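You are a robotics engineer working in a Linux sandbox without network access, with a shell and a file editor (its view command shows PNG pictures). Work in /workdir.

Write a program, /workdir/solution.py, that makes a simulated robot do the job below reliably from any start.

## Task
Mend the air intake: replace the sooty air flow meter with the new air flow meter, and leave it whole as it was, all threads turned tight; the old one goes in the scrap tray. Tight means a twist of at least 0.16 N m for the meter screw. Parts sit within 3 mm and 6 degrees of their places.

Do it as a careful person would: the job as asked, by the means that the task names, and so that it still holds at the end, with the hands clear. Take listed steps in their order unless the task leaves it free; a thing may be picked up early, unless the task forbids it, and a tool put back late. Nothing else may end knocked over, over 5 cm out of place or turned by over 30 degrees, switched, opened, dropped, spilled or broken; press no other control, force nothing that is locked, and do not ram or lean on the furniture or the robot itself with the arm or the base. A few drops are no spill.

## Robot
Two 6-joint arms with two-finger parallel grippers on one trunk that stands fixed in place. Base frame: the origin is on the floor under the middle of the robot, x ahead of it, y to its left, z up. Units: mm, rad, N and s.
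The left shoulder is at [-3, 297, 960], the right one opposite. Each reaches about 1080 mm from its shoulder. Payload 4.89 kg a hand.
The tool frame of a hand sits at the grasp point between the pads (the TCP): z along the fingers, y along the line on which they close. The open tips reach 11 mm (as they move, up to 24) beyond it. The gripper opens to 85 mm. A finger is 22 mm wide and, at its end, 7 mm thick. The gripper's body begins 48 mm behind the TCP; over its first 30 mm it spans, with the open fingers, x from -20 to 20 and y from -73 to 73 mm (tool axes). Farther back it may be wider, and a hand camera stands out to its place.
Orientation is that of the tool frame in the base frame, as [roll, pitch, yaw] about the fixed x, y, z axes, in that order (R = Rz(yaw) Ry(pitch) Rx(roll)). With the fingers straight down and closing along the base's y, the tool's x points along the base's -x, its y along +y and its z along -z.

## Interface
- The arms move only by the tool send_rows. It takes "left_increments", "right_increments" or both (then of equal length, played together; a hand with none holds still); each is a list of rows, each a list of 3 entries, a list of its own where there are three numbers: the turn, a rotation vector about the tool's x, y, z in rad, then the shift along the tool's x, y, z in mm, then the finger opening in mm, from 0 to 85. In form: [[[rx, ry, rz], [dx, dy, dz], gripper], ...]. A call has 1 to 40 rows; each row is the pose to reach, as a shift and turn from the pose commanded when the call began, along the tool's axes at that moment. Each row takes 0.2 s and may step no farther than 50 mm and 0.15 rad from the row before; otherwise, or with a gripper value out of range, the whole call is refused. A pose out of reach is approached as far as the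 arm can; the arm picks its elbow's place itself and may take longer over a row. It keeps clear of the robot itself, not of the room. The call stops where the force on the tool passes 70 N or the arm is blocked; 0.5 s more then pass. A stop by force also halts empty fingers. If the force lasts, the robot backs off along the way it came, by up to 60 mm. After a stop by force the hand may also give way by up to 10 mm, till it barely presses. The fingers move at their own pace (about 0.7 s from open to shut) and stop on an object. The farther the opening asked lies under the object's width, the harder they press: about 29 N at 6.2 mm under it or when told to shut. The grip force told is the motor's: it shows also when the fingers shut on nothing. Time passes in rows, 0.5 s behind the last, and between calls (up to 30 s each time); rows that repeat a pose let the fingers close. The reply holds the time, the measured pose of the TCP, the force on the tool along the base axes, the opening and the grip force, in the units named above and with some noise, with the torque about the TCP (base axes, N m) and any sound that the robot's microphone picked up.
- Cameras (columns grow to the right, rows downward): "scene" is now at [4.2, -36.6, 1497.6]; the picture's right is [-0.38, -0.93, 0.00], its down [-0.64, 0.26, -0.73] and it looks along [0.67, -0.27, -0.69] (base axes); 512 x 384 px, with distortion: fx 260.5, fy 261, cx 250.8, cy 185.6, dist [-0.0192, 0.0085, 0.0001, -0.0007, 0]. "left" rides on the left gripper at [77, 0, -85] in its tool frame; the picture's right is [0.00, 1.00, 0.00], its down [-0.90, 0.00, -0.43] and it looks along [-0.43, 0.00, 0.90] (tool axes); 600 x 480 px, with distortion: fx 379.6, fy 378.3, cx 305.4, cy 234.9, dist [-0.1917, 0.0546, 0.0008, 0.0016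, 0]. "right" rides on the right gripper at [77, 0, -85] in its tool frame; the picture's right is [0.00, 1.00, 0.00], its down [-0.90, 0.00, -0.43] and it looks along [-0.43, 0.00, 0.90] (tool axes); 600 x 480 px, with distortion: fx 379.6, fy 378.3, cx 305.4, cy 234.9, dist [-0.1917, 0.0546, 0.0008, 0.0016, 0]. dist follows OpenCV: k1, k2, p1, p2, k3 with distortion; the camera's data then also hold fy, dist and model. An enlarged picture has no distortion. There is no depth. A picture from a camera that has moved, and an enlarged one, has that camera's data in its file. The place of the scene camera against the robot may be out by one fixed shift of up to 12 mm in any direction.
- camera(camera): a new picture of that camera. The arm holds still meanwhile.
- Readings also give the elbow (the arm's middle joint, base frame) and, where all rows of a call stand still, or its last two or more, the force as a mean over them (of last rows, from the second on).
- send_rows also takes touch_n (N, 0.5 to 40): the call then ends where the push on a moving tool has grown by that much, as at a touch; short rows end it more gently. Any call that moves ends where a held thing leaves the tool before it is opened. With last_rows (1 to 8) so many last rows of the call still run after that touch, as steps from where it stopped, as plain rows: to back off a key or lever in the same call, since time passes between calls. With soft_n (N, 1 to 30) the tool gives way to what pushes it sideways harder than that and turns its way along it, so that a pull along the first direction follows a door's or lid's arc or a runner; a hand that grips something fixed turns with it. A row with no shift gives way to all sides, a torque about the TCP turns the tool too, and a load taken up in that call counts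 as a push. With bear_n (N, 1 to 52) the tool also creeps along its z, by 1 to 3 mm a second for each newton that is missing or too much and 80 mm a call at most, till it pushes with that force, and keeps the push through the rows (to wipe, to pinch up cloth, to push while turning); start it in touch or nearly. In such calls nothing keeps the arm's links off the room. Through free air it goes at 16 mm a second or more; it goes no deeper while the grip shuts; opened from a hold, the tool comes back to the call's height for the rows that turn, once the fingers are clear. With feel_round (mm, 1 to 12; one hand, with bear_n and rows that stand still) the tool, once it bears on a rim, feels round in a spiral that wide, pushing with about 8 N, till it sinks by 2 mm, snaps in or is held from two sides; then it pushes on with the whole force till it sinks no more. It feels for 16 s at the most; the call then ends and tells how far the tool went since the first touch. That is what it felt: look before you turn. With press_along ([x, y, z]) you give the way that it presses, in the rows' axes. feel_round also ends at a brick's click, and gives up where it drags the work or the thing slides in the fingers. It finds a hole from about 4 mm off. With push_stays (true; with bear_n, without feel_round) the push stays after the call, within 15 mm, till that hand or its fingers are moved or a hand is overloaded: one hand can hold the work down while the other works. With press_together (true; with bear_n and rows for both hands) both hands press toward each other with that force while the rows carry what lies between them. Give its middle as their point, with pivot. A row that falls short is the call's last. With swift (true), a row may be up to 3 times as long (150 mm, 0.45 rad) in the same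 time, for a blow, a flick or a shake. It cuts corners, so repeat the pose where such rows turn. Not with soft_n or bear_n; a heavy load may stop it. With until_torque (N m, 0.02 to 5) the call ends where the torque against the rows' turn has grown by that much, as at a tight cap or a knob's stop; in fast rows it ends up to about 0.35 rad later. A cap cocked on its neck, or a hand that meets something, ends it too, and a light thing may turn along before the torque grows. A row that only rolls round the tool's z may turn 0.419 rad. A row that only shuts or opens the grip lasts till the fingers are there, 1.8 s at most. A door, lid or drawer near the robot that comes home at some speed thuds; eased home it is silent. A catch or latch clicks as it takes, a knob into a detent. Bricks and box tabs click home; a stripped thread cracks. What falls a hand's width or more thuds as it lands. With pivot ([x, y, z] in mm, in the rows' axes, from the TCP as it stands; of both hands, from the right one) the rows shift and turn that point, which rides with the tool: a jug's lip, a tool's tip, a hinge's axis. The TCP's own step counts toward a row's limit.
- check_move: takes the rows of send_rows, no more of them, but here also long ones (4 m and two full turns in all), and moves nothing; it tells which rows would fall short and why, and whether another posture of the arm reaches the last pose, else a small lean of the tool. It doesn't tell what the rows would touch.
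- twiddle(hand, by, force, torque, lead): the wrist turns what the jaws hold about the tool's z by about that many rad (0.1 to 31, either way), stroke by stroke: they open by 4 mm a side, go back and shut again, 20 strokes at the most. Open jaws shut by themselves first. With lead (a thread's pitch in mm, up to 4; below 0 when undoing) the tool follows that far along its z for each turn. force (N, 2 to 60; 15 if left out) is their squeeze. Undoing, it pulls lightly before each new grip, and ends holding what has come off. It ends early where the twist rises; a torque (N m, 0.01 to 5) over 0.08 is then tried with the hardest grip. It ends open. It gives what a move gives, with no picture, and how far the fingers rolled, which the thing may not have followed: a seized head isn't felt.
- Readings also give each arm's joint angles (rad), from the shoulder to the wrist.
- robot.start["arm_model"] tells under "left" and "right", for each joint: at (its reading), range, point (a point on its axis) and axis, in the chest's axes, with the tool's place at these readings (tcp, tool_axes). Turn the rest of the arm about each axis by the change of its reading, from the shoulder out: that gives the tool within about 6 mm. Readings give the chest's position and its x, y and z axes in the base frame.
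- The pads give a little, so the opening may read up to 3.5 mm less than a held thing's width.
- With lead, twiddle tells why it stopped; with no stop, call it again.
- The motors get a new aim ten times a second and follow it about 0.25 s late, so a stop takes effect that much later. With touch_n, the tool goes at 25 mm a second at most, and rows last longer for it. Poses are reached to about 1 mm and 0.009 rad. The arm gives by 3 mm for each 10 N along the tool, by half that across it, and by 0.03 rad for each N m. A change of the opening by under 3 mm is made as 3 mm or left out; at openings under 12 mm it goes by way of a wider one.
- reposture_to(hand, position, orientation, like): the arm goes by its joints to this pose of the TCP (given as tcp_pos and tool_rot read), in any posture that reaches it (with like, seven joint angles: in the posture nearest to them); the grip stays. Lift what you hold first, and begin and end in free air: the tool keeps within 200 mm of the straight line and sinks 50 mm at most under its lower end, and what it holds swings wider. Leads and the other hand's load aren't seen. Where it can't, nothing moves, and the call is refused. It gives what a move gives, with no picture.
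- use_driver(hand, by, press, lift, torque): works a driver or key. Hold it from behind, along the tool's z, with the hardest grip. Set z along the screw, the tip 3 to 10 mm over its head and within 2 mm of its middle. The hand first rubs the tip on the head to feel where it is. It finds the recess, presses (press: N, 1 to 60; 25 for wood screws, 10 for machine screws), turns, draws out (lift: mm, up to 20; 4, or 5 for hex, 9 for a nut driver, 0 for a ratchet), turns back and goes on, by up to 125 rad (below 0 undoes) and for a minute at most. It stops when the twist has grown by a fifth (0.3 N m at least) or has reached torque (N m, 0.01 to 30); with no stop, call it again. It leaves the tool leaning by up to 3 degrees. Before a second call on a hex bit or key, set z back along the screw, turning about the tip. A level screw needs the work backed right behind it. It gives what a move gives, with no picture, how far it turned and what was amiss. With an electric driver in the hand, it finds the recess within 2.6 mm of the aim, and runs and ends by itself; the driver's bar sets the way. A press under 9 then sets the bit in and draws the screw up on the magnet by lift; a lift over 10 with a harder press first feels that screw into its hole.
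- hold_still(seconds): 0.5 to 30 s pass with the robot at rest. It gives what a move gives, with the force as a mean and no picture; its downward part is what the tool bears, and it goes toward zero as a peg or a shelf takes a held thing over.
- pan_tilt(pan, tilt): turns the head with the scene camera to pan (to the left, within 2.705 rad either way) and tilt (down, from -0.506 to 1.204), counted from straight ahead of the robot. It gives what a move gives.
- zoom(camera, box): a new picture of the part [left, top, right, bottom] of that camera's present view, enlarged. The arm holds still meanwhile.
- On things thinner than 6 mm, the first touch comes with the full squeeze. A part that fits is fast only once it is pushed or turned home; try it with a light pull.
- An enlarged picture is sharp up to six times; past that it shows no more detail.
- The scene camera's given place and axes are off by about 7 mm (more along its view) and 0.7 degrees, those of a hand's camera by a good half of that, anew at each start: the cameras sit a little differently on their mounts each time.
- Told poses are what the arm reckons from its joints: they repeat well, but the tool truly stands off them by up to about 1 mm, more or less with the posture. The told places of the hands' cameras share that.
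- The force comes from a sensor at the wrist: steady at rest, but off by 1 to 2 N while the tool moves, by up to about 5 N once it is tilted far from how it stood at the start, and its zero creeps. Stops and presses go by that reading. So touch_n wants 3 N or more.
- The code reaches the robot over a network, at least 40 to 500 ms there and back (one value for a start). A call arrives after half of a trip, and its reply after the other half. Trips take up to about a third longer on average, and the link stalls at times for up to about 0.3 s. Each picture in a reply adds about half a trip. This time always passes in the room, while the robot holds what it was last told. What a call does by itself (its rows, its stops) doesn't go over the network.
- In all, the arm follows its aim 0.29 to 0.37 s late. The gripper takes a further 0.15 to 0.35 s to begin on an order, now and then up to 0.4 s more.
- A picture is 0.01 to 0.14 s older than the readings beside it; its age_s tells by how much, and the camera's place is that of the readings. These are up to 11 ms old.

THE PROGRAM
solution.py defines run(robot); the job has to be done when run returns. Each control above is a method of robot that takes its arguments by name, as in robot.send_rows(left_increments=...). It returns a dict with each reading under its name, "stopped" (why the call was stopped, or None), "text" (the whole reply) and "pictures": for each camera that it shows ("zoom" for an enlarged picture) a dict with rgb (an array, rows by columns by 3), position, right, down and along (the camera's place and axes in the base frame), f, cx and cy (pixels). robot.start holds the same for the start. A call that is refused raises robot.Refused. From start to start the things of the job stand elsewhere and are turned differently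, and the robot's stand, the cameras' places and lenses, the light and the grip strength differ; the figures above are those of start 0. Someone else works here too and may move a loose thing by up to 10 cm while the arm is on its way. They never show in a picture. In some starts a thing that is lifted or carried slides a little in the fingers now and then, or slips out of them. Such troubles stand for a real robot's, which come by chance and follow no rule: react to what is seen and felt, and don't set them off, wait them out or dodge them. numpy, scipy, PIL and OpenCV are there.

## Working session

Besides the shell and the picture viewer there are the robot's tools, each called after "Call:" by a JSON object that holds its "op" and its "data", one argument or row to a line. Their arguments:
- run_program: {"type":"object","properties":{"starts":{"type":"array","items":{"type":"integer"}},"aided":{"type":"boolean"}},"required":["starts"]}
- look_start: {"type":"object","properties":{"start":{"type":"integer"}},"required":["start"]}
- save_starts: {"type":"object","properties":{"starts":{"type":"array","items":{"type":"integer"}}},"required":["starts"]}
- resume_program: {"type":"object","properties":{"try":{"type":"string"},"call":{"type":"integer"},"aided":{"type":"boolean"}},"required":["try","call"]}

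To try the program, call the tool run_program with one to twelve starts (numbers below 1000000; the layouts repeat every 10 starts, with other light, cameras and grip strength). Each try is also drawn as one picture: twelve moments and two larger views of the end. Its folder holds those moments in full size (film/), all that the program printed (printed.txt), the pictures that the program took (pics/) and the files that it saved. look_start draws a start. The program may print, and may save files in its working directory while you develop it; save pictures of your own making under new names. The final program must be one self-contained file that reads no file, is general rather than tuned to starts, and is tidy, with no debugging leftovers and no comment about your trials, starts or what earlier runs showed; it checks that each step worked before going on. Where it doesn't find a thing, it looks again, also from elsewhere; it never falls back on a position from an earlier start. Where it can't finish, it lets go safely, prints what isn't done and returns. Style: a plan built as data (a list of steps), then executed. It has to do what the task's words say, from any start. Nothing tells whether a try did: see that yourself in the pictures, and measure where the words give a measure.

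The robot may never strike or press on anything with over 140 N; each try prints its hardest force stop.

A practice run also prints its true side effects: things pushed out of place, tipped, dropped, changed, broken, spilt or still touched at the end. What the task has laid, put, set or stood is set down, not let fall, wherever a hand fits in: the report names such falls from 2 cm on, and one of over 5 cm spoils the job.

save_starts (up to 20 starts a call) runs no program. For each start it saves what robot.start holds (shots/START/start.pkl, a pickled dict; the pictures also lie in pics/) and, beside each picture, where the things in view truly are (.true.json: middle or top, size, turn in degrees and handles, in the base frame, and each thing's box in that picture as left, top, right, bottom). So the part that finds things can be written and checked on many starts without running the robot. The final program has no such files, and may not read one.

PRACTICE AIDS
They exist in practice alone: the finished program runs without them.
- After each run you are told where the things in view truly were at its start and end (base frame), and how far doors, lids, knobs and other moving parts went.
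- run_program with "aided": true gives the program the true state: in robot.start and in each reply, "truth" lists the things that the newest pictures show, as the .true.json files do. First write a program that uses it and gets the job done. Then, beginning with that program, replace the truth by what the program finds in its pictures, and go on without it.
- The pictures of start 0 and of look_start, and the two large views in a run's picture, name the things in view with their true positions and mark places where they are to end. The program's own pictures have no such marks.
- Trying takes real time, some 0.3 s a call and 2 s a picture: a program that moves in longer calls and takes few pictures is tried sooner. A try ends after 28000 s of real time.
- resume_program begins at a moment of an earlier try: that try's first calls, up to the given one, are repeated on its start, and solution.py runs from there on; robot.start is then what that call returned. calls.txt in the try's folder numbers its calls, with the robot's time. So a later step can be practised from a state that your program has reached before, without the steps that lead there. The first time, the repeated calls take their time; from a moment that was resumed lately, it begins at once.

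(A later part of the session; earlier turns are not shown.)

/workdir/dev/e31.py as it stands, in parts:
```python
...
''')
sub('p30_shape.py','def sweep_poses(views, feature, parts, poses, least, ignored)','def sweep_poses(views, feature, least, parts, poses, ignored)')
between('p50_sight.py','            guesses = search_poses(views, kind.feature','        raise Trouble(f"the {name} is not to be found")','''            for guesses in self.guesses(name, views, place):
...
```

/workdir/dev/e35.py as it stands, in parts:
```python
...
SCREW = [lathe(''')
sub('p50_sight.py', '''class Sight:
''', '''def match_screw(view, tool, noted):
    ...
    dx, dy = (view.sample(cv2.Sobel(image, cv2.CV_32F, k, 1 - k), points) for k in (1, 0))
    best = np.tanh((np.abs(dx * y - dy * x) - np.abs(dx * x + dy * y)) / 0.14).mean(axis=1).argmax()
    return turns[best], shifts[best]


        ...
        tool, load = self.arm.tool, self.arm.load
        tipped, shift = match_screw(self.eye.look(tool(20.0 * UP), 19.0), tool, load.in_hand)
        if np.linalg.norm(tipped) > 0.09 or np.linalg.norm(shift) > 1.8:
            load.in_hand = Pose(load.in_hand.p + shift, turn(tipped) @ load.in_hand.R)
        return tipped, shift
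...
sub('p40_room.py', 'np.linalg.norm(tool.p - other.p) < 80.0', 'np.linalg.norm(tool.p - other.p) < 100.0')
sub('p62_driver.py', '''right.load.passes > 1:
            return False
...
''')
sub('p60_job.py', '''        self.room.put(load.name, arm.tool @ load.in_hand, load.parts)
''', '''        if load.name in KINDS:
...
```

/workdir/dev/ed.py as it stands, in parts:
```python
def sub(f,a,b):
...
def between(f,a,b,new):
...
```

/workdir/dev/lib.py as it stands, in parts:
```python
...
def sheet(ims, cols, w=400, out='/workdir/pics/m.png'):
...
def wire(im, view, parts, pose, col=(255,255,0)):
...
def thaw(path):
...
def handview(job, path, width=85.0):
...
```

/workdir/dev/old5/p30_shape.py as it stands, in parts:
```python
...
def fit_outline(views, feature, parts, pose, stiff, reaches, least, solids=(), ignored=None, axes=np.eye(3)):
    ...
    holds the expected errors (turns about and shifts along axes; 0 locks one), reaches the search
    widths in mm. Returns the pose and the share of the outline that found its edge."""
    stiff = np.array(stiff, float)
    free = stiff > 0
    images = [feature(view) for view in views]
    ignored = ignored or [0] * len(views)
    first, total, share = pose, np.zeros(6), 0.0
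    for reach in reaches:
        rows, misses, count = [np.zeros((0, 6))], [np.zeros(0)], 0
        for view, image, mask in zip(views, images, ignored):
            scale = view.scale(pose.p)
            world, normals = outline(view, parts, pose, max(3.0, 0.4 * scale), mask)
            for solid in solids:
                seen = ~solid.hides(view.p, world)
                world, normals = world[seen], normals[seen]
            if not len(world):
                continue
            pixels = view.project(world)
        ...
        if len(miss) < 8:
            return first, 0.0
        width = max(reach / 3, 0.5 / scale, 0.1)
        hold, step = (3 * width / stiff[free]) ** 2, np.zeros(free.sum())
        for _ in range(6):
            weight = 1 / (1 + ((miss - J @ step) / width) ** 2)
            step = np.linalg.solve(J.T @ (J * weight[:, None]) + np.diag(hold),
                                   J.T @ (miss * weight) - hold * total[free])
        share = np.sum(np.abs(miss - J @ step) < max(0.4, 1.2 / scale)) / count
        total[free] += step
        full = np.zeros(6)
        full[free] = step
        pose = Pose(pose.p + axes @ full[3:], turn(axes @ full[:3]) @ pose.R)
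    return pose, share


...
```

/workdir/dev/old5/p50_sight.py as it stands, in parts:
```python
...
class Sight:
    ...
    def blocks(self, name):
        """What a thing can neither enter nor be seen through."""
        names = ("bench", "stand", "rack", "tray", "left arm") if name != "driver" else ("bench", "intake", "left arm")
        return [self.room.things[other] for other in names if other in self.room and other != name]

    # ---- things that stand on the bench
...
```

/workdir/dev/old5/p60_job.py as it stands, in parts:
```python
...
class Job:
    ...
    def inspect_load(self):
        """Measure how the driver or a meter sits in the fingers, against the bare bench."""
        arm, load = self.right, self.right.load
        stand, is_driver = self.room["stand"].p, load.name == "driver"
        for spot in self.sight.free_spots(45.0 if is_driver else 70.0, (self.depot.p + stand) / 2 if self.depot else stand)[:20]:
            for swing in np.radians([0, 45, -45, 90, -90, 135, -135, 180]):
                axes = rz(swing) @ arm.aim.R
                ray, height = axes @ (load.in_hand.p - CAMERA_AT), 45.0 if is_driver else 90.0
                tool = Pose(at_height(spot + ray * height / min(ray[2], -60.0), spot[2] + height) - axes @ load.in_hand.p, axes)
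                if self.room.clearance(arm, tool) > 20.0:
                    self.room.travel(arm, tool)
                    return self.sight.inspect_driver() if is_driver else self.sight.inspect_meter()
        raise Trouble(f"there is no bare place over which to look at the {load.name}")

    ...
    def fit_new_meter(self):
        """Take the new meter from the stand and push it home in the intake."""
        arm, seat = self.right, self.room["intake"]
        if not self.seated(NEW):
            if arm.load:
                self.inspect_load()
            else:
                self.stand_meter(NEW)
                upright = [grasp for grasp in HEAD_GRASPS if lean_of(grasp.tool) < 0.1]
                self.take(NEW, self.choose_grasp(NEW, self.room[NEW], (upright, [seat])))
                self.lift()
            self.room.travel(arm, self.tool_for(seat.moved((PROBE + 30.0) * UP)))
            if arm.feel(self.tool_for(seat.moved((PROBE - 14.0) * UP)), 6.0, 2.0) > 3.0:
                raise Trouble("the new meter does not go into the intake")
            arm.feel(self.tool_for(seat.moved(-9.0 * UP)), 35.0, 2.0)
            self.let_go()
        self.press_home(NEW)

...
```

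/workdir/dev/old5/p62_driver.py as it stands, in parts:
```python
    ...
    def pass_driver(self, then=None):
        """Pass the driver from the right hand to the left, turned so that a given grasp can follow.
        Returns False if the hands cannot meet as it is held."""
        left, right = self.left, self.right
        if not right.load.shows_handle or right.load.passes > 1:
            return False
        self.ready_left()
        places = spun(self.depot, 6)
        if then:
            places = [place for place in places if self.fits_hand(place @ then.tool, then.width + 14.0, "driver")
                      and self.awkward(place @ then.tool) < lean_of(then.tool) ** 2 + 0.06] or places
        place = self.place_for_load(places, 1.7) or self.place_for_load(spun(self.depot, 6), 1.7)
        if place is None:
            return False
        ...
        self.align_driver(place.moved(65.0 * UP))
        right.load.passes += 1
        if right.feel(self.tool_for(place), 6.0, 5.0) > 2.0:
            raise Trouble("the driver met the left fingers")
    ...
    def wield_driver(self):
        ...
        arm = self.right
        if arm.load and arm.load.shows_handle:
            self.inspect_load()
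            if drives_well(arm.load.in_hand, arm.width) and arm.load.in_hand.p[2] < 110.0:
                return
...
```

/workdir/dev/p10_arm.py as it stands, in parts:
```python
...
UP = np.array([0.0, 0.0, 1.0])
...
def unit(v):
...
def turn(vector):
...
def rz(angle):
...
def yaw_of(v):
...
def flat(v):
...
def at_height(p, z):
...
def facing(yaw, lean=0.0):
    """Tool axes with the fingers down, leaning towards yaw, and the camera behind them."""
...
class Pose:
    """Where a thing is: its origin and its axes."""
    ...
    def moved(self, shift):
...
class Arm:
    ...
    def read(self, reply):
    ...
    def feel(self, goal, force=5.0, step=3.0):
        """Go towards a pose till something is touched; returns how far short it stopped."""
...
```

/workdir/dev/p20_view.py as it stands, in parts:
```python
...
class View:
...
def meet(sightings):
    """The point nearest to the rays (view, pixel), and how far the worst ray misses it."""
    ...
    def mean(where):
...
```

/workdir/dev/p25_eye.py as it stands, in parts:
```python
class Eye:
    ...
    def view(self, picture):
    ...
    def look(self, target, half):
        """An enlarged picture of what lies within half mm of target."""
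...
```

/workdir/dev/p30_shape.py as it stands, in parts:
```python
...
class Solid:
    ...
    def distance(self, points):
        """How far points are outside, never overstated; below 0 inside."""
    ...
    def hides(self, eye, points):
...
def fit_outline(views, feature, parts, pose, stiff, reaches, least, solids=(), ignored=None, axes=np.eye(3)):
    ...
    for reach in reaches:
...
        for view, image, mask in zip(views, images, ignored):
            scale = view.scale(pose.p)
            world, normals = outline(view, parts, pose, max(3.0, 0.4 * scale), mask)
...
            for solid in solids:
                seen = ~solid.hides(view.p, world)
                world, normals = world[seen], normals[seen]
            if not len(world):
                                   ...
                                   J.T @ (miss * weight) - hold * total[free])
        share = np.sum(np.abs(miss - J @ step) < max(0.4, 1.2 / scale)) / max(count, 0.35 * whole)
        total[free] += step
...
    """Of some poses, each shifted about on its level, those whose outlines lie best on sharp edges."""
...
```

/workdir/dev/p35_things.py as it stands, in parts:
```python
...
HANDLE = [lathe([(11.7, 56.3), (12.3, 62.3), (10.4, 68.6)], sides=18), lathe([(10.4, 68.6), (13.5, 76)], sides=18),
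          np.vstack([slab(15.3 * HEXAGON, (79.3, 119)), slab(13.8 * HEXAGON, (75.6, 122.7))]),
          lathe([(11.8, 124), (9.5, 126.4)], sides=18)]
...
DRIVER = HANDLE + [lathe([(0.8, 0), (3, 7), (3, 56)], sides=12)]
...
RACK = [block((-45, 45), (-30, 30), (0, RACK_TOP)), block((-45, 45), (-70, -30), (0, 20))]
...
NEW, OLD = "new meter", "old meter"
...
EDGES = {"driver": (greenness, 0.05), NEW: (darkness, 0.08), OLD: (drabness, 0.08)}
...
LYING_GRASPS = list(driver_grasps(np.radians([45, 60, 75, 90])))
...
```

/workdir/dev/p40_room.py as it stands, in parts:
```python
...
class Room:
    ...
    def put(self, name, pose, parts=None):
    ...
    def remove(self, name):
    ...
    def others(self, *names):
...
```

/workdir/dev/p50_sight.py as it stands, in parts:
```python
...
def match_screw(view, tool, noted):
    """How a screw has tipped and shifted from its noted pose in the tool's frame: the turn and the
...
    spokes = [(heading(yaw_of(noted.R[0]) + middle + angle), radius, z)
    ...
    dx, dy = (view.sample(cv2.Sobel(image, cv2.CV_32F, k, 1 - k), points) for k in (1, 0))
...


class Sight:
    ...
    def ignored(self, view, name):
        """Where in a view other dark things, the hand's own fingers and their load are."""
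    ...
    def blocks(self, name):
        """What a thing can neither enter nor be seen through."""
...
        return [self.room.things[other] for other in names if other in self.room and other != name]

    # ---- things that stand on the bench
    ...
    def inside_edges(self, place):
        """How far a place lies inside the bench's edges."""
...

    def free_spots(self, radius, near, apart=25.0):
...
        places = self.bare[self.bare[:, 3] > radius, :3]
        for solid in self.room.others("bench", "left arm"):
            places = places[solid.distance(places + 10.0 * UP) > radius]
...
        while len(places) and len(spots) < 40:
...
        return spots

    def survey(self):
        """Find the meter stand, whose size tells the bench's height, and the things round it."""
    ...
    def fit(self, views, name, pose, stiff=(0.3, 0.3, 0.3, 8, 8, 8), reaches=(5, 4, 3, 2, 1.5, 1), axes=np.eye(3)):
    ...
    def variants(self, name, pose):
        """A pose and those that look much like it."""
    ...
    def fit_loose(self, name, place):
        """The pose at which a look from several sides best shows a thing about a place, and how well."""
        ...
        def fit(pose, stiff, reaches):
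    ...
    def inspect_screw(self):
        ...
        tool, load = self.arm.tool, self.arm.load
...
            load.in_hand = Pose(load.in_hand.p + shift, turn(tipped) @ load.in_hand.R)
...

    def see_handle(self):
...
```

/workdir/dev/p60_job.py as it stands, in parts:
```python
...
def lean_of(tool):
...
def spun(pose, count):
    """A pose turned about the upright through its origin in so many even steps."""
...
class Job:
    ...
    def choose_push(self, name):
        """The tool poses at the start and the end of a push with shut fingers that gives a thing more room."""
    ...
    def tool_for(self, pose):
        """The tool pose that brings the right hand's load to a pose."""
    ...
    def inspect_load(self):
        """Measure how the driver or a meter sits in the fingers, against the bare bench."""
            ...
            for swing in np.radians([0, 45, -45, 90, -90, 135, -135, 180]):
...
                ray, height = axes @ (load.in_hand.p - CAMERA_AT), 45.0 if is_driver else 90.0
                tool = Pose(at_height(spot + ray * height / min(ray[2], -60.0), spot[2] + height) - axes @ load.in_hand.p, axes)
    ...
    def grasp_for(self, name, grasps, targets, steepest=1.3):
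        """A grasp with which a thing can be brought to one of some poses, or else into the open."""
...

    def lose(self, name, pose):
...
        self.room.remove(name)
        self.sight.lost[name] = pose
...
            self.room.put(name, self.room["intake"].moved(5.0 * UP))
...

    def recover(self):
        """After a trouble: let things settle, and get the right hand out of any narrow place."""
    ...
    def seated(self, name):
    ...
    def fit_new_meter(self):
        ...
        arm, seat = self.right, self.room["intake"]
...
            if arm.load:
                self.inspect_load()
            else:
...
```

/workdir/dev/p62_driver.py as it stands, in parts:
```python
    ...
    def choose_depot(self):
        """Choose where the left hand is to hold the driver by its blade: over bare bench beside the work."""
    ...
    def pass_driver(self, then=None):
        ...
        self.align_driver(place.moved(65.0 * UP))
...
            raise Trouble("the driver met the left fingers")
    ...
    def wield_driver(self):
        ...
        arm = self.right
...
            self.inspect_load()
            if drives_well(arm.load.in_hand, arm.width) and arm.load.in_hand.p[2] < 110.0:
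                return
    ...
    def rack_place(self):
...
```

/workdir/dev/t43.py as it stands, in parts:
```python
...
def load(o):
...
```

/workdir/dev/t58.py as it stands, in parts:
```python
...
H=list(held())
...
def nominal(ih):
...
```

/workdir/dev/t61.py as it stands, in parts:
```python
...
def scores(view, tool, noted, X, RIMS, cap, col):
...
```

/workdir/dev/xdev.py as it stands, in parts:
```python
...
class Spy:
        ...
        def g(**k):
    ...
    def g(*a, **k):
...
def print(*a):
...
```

```bash
cd /workdir/dev; cat > e36.py <<'EOF'
exec(open('ed.py').read())
# a screw that does not show is not "matched"
sub('p50_sight.py', '''the turn and the
    shift at which its rims lie best along the picture's edges."""''', '''the turn and the
    shift at which its rims lie best along the picture's edges, and how well they do."""''')
sub('p50_sight.py', '''    best = np.tanh((np.abs(dx * y - dy * x) - np.abs(dx * x + dy * y)) / 0.14).mean(axis=1).argmax()
    return turns[best], shifts[best]
''', '''    scores = np.tanh((np.abs(dx * y - dy * x) - np.abs(dx * x + dy * y)) / 0.14).mean(axis=1)
    return turns[scores.argmax()], shifts[scores.argmax()], scores.max()
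''')
sub('p50_sight.py', '''        tipped, shift = match_screw(self.eye.look(tool(20.0 * UP), 19.0), tool, load.in_hand)
        if np.linalg.norm(tipped) > 0.09 or np.linalg.norm(shift) > 1.8:
''', '''        tipped, shift, score = match_screw(self.eye.look(tool(20.0 * UP), 19.0), tool, load.in_hand)
        if score > 0.25 and (np.linalg.norm(tipped) > 0.09 or np.linalg.norm(shift) > 1.8):
''')
sub('p50_sight.py', 'return tipped, shift\n', 'return tipped, shift, score\n')
# a model that is all but hidden does not count as found
sub('p30_shape.py', '''        rows, misses, count = [np.zeros((0, 6))], [np.zeros(0)], 0
''', '''        rows, misses, count, whole = [np.zeros((0, 6))], [np.zeros(0)], 0, 0
''')
sub('p30_shape.py', '''            for solid in solids:
                seen = ~solid.hides(view.p, world)
''', '''            whole += len(world)
            for solid in solids:
                seen = ~solid.hides(view.p, world)
''')
sub('p30_shape.py', '< max(0.4, 1.2 / scale)) / count', '< max(0.4, 1.2 / scale)) / max(count, 0.35 * whole)')
sub('p50_sight.py', '''        names = ("bench", "stand", "rack", "tray", "left arm") if name != "driver" else ("bench", "intake", "left arm")
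        return [self.room.things[other] for other in names if other in self.room and other != name]
''', '''        names = ["bench", "stand", "rack", "tray", "left arm"] + ["intake"] * (name == "driver")
        return [self.room.things[other] for other in names if other in self.room and other != name]
''')
between('p60_job.py', '    def lose(', '    def recover(', '''    def lose(self, name, pose):
        """Note that a thing has slipped out. A meter over the intake's bore may have sunk into it,
        and the driver over the rack into its hole."""
        self.room.remove(name)
        self.sight.lost[name] = pose
        if name.endswith("meter") and np.linalg.norm(flat(pose.p - self.room["intake"].p)) < 8.0:
            self.room.put(name, self.room["intake"].moved(5.0 * UP))
        if name == "driver" and "rack" in self.room and np.linalg.norm(flat(pose.p - self.room["rack"].p)) < 40.0:
            self.room.put(name, self.rack_place())

''')
sub('p60_job.py', '''        if not self.seated(NEW):
            if arm.load:
''', '''        if not self.seated(NEW) or NEW in self.sight.lost:
            if arm.load:
''')
sub('p60_job.py', '''                axes = rz(swing) @ arm.aim.R
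''', '''                axes = facing(yaw_of(arm.aim.R[:, 1]) - math.pi / 2 + swing)
''')
sub('p62_driver.py', '''        if arm.load and arm.load.shows_handle:
            self.inspect_load()
''', '''        if arm.load and arm.load.shows_handle and lean_of(arm.load.in_hand) < 0.15:
            self.inspect_load()
''')
sub('p62_driver.py', 'if right.feel(self.tool_for(place), 6.0, 5.0) > 2.0:', 'if right.feel(self.tool_for(place), 6.0, 5.0) > 5.0:')
between('p50_sight.py', '    def free_spots(', '    def survey(', '''    def free_spots(self, radius, near, apart=25.0):
        """Bare places on the bench, some way apart; first those near a point and not near an edge."""
        places = self.bare[self.bare[:, 3] > radius, :3]
        for solid in self.room.others("bench", "left arm"):
            places = places[solid.distance(places + 10.0 * UP) > radius]
        costs = [np.linalg.norm(flat(place - near)) + 1.5 * max(0.0, 160.0 - self.inside_edges(place)) for place in places]
        places, spots = places[np.argsort(costs)], []
        while len(places) and len(spots) < 40:
            spots.append(places[0])
            places = places[np.linalg.norm(places - places[0], axis=1) > apart]
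        return spots

''')
EOF
python3 e36.py; cat > t64.py <<'EOF'
exec(open('/workdir/dev/t58.py').read().split('\nif __name__')[0])
S=[match_screw(h[1],h[2],nominal(h[3]))[2] for g in range(0,len(H),4) for h in H[g+1:g+3]]
print(np.round(np.percentile(S,[0,5,25,50,100]),2))
job=thaw('056_start220/state9.pkl'); v=handview(job,'056_start220/pics/440_zoom.png')
tool=Pose([605.4,-175.6,847.2],Rotation.from_euler('xyz',[-3.14,-0.005,-1.049]).as_matrix())
print(nominal(H[0][3]), match_screw(v,tool,nominal(H[0][3])))
EOF
python3 t64.py
cat > t66.py <<'EOF'
exec(open('/workdir/dev/lib.py').read())
for s in range(10):
    n=f'046_start{90+s}'; job=thaw(n+'/state4.pkl'); job.room.__dict__.setdefault('failures',[]); sg=job.sight
    old=thaw(n+'/state6.pkl') 
    job.choose_depot(); stand=job.room['stand'].p
    h=sg.free_spots(80.0, stand + 160.0 * unit(flat(job.right.base - stand)))[:12:4]
    print(n,'old',old.depot,round(sg.inside_edges(old.depot.p)),'new',job.depot,round(sg.inside_edges(job.depot.p)),'handy',[(p[:2].round(),round(sg.inside_edges(p))) for p in h])
EOF
python3 t66.py
```

```text
[0.43 0.61 0.71 0.75 0.91]
P([-3.5    0.    16.465] y180.0 t180.0) (array([-0.   , -0.419, -0.   ]), array([3.878, 0.25 , 3.077]), np.float64(0.004310070306717479))
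046_start90 old P([595.053 100.229 804.794] y-135.0 t0.0) 196 new P([435.053  30.229 804.794] y-180.0 t0.0) 134 handy [(array([515., -20.]), 157), (array([485., -70.]), 100), (array([465., -50.]), 100)]
046_start91 old P([642.351 159.434 805.317] y-135.0 t0.0) 190 new P([522.351 129.434 805.317] y-180.0 t0.0) 127 handy [(array([542., -31.]), 164), (array([512., -81.]), 107), (array([492., -21.]), 135)]
046_start92 old P([661.827 233.792 805.058] y-135.0 t0.0) 156 new P([651.827 213.792 805.058] y-135.0 t0.0) 163 handy [(array([622., -56.]), 113), (array([622.,  54.]), 191), (array([632.,  84.]), 219)]
046_start93 old P([663.232 153.082 804.955] y-135.0 t0.0) 212 new P([483.232  93.082 804.955] y-180.0 t0.0) 127 handy [(array([543.,  33.]), 160), (array([513., -17.]), 104), (array([493.,   3.]), 103)]
046_start94 old P([630.53  135.36  805.047] y-135.0 t0.0) 205 new P([470.53   75.36  805.047] y-180.0 t0.0) 134 handy [(array([551.,  15.]), 157), (array([551.,  55.]), 185), (array([591.,  55.]), 214)]
046_start95 old P([596.077 110.9   805.204] y-135.0 t0.0) 191 new P([446.077  40.9   805.204] y-180.0 t0.0) 134 handy [(array([496.,  -9.]), 148), (array([456.,  31.]), 146), (array([476.,  51.]), 148)]
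046_start96 old P([614.965 119.916 805.112] y-135.0 t0.0) 198 new P([444.965  39.916 805.112] y-180.0 t0.0) 134 handy [(array([485.,  20.]), 158), (array([455.,  30.]), 143), (array([435., -20.]), 94)]
046_start97 old P([705.414 186.952 805.639] y-135.0 t0.0) 212 new P([555.414 146.952 805.639] y-150.0 t0.0) 134 handy [(array([585.,  57.]), 156), (array([585.,  97.]), 184), (array([615., 107.]), 205)]Traceback (most recent call last):
  File "/workdir/dev/t66.py", line 3, in <module>
    n=f'046_start{90+s}'; job=thaw(n+'/state4.pkl'); job.room.__dict__.setdefault('failures',[]); sg=job.sight
                              ~~~~^^^^^^^^^^^^^^^^^
  File "<string>", line 40, in thaw
FileNotFoundError: [Errno 2] No such file or directory: '/workdir/runs/046_start98/state4.pkl'
```

```bash
cd /workdir/dev; grep -n "find_standing \[rack\]" ../runs/056_start224/printed.txt | cut -c1-120; cat > t67.py <<'EOF'
exec(open('/workdir/dev/lib.py').read())
job=thaw('056_start224/state19.pkl'); sg=job.sight; room=job.room; room.remove('driver')
room.put('rack',Pose([1045.15,-323.2,sg.level],rz(math.radians(-19))))
ims=[]
for nums in ((689,692,695),(713,716,719)):
    views=[handview(job,f'056_start224/pics/{n}_zoom.png',60.) for n in nums]
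    place=meet([(v,v.size/2) for v in views])[0]; print(place)
    sg.look_round=lambda *a,**k: views
    pose,share=sg.fit_loose('driver',place); print(pose,share)
    for v in views:
        im=v.rgb.copy(); wire(im,v,DRIVER,pose); wire(im,v,RACK,room['rack'],(0,255,255)); ims.append(im)
sheet(ims,3,500)
room.put('driver',pose); job.right.load=None
try: print(job.grasp_for('driver',LYING_GRASPS,spun(job.depot,6),1.7))
except Trouble as e:
    print(e)
    try: print(job.choose_push('driver'))
    except Trouble as e: print(e)
EOF
python3 t67.py
```

```text
318:[ 526 1052.5] find_standing [rack] -> P([1045.35 -322.08  740.76] y-19.2 t0.0)  
357:[ 587 1153.5] find_standing [rack] -> P([1045.15 -323.2   740.76] y-19.0 t0.0)  
[1120.487 -296.616  760.309]
P([1120.487 -296.616  760.309] y0.0 t0.0) 0.0
[1120.104 -292.761  759.861]
P([1120.104 -292.761  759.861] y0.0 t0.0) 0.0
Grasp(tool=P([ -7.474   0.    108.599] y180.0 t135.0), width=27.0, cost=0.0)
```

View /workdir/pics/m.png

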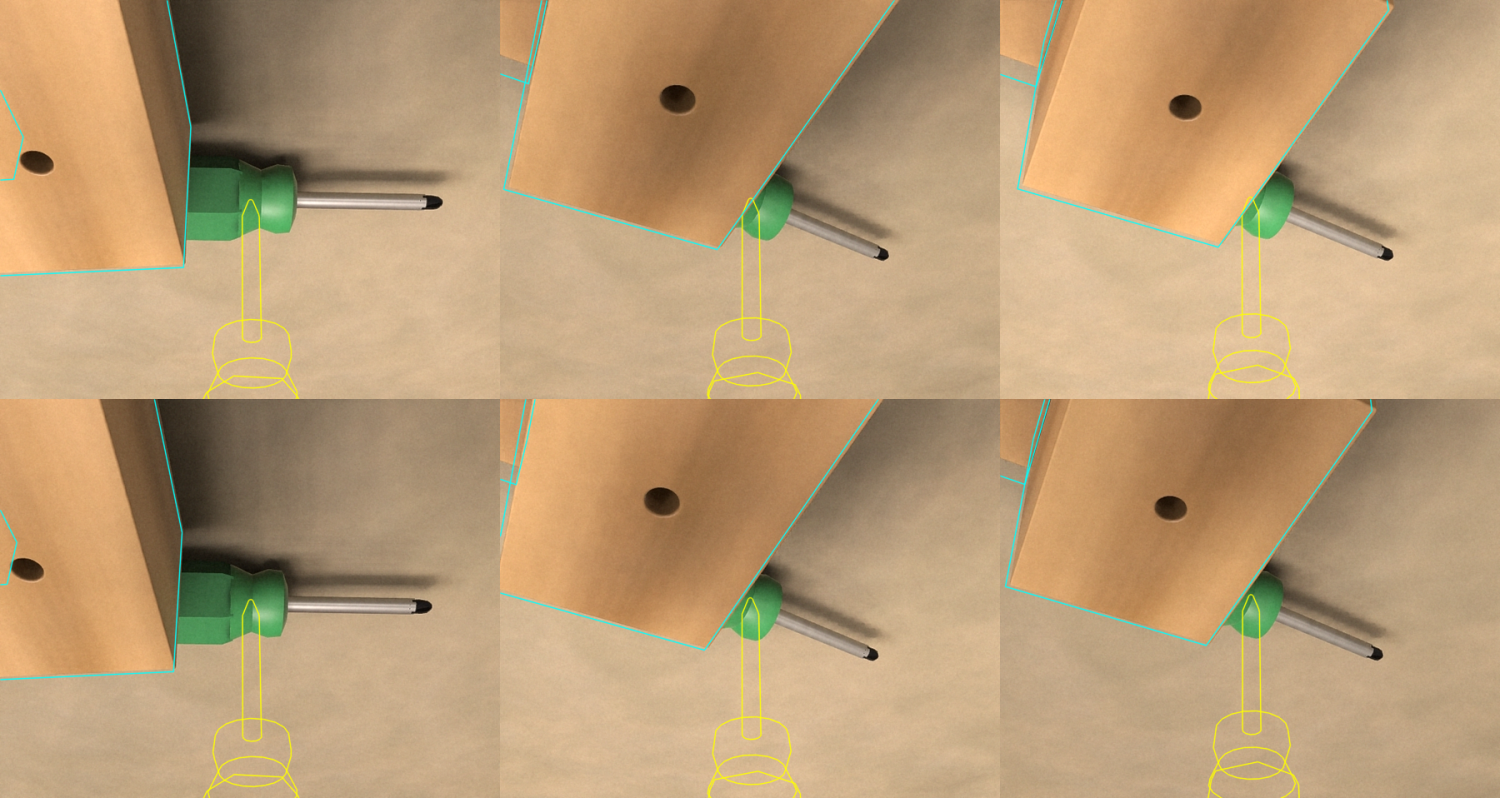

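```bash
cd /workdir/dev; grep -n "def sweep_poses" -A32 p30_shape.py; cat > t68.py <<'EOF'
exec(open('/workdir/dev/lib.py').read())
job=thaw('056_start224/state19.pkl'); sg=job.sight; room=job.room; room.remove('driver')
room.put('rack',Pose([1045.15,-323.2,sg.level],rz(math.radians(-19))))
ims=[]
for nums in ((689,692,695),(713,716,719)):
    views=[handview(job,f'056_start224/pics/{n}_zoom.png',60.) for n in nums]
    place=meet([(v,v.size/2) for v in views])[0]
    ign=[sg.ignored(v,'driver') for v in views]
    t0=time.process_time()
    L=[Pose(at_height(place,sg.level+14.0), rz(yaw)@turn([math.pi/2,0,0]))@Pose(-z*UP) for yaw in np.radians(np.arange(0,360,10)) for z in (70,95,120)]
    G=sweep_poses(views,*EDGES['driver'],HANDLE,L,ign)
    fits=[sg.fit(views,'driver',p) for g in G for p in sg.variants('driver',g)[:3]]
    print(len(G),[round(f[1],2) for f in fits],time.process_time()-t0)
    pose,share=max(fits,key=lambda f:f[1]); print(pose,share)
    for v in views:
        im=v.rgb.copy(); wire(im,v,DRIVER,pose); ims.append(im)
sheet(ims,3,500)
room.put('driver',pose); job.right.load=None
try: g=job.grasp_for('driver',LYING_GRASPS,spun(job.depot,6),1.7); print(g, pose@g.tool)
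except Trouble as e:
    print(e)
    try: print(job.choose_push('driver'))
    except Trouble as e: print(e)
EOF
python3 t68.py
```

```text
284:def sweep_poses(views, feature, least, parts, poses, ignored):
285-    """Of some poses, each shifted about on its level, those whose outlines lie best on sharp edges."""
286-    shifts, edges = level_grid(np.zeros(3), 36.0, 3.0).reshape(-1, 1, 3), []
287-    for view, mask in zip(views, ignored):
288-        down, right = np.gradient(feature(view))
289-        spread = cv2.getStructuringElement(cv2.MORPH_ELLIPSE, (2 * round(2.0 * view.scale(poses[0].p)) + 1,) * 2)
290-        falls = [-2.0 * (math.cos(a) * right + math.sin(a) * down) for a in np.radians(np.arange(0, 360, 30))]
291-        sharp = [(fall > np.maximum(least, 1.8 * np.hypot(right, down))) & (mask == 0) for fall in falls]
292-        edges.append(np.array([cv2.dilate(edge.astype(np.uint8), spread) for edge in sharp]))
293-    ranked = []
294-    for pose in poses:
295-        score = 0.0
296-        for view, edge in zip(views, edges):
297-            points, normals = outline(view, parts, pose, 3.0 * view.scale(pose.p), 0)
298-            pixels = np.clip(view.project(points + shifts), 0, view.size - 1).astype(int)
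299-            ways = np.round(np.arctan2(normals[:, 1], normals[:, 0]) / math.radians(30)).astype(int)
300-            score += edge[ways, pixels[..., 1], pixels[..., 0]].sum(axis=1) / (len(points) + 10.0)
301-        ranked.append((score.max(), pose.moved(shifts[score.argmax(), 0])))
302-    return [pose for _, pose in sorted(ranked, key=lambda r: -r[0])[:6]]
6 [np.float64(0.81), np.float64(0.82), np.float64(0.81), np.float64(0.81), np.float64(0.71), np.float64(0.8), np.float64(0.8), np.float64(0.71), np.float64(0.81), np.float64(0.81), np.float64(0.81), np.float64(0.82), np.float64(0.53), np.float64(0.54), np.float64(0.5), np.float64(0.82), np.float64(0.8), np.float64(0.78)] 1.282216787
P([1157.007 -234.4    753.787] y-25.1 t90.2) 0.8232445520581114
6 [np.float64(0.8), np.float64(0.77), np.float64(0.87), np.float64(0.86), np.float64(0.83), np.float64(0.84), np.float64(0.83), np.float64(0.81), np.float64(0.8), np.float64(0.81), np.float64(0.78), np.float64(0.86), np.float64(0.86), np.float64(0.79), np.float64(0.84), np.float64(0.55), np.float64(0.51), np.float64(0.54)] 1.342884602
P([1156.398 -233.542  754.467] y-24.8 t91.2) 0.8655332302936631
the hand cannot get at the driver
the hand can neither take nor push the driver
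```

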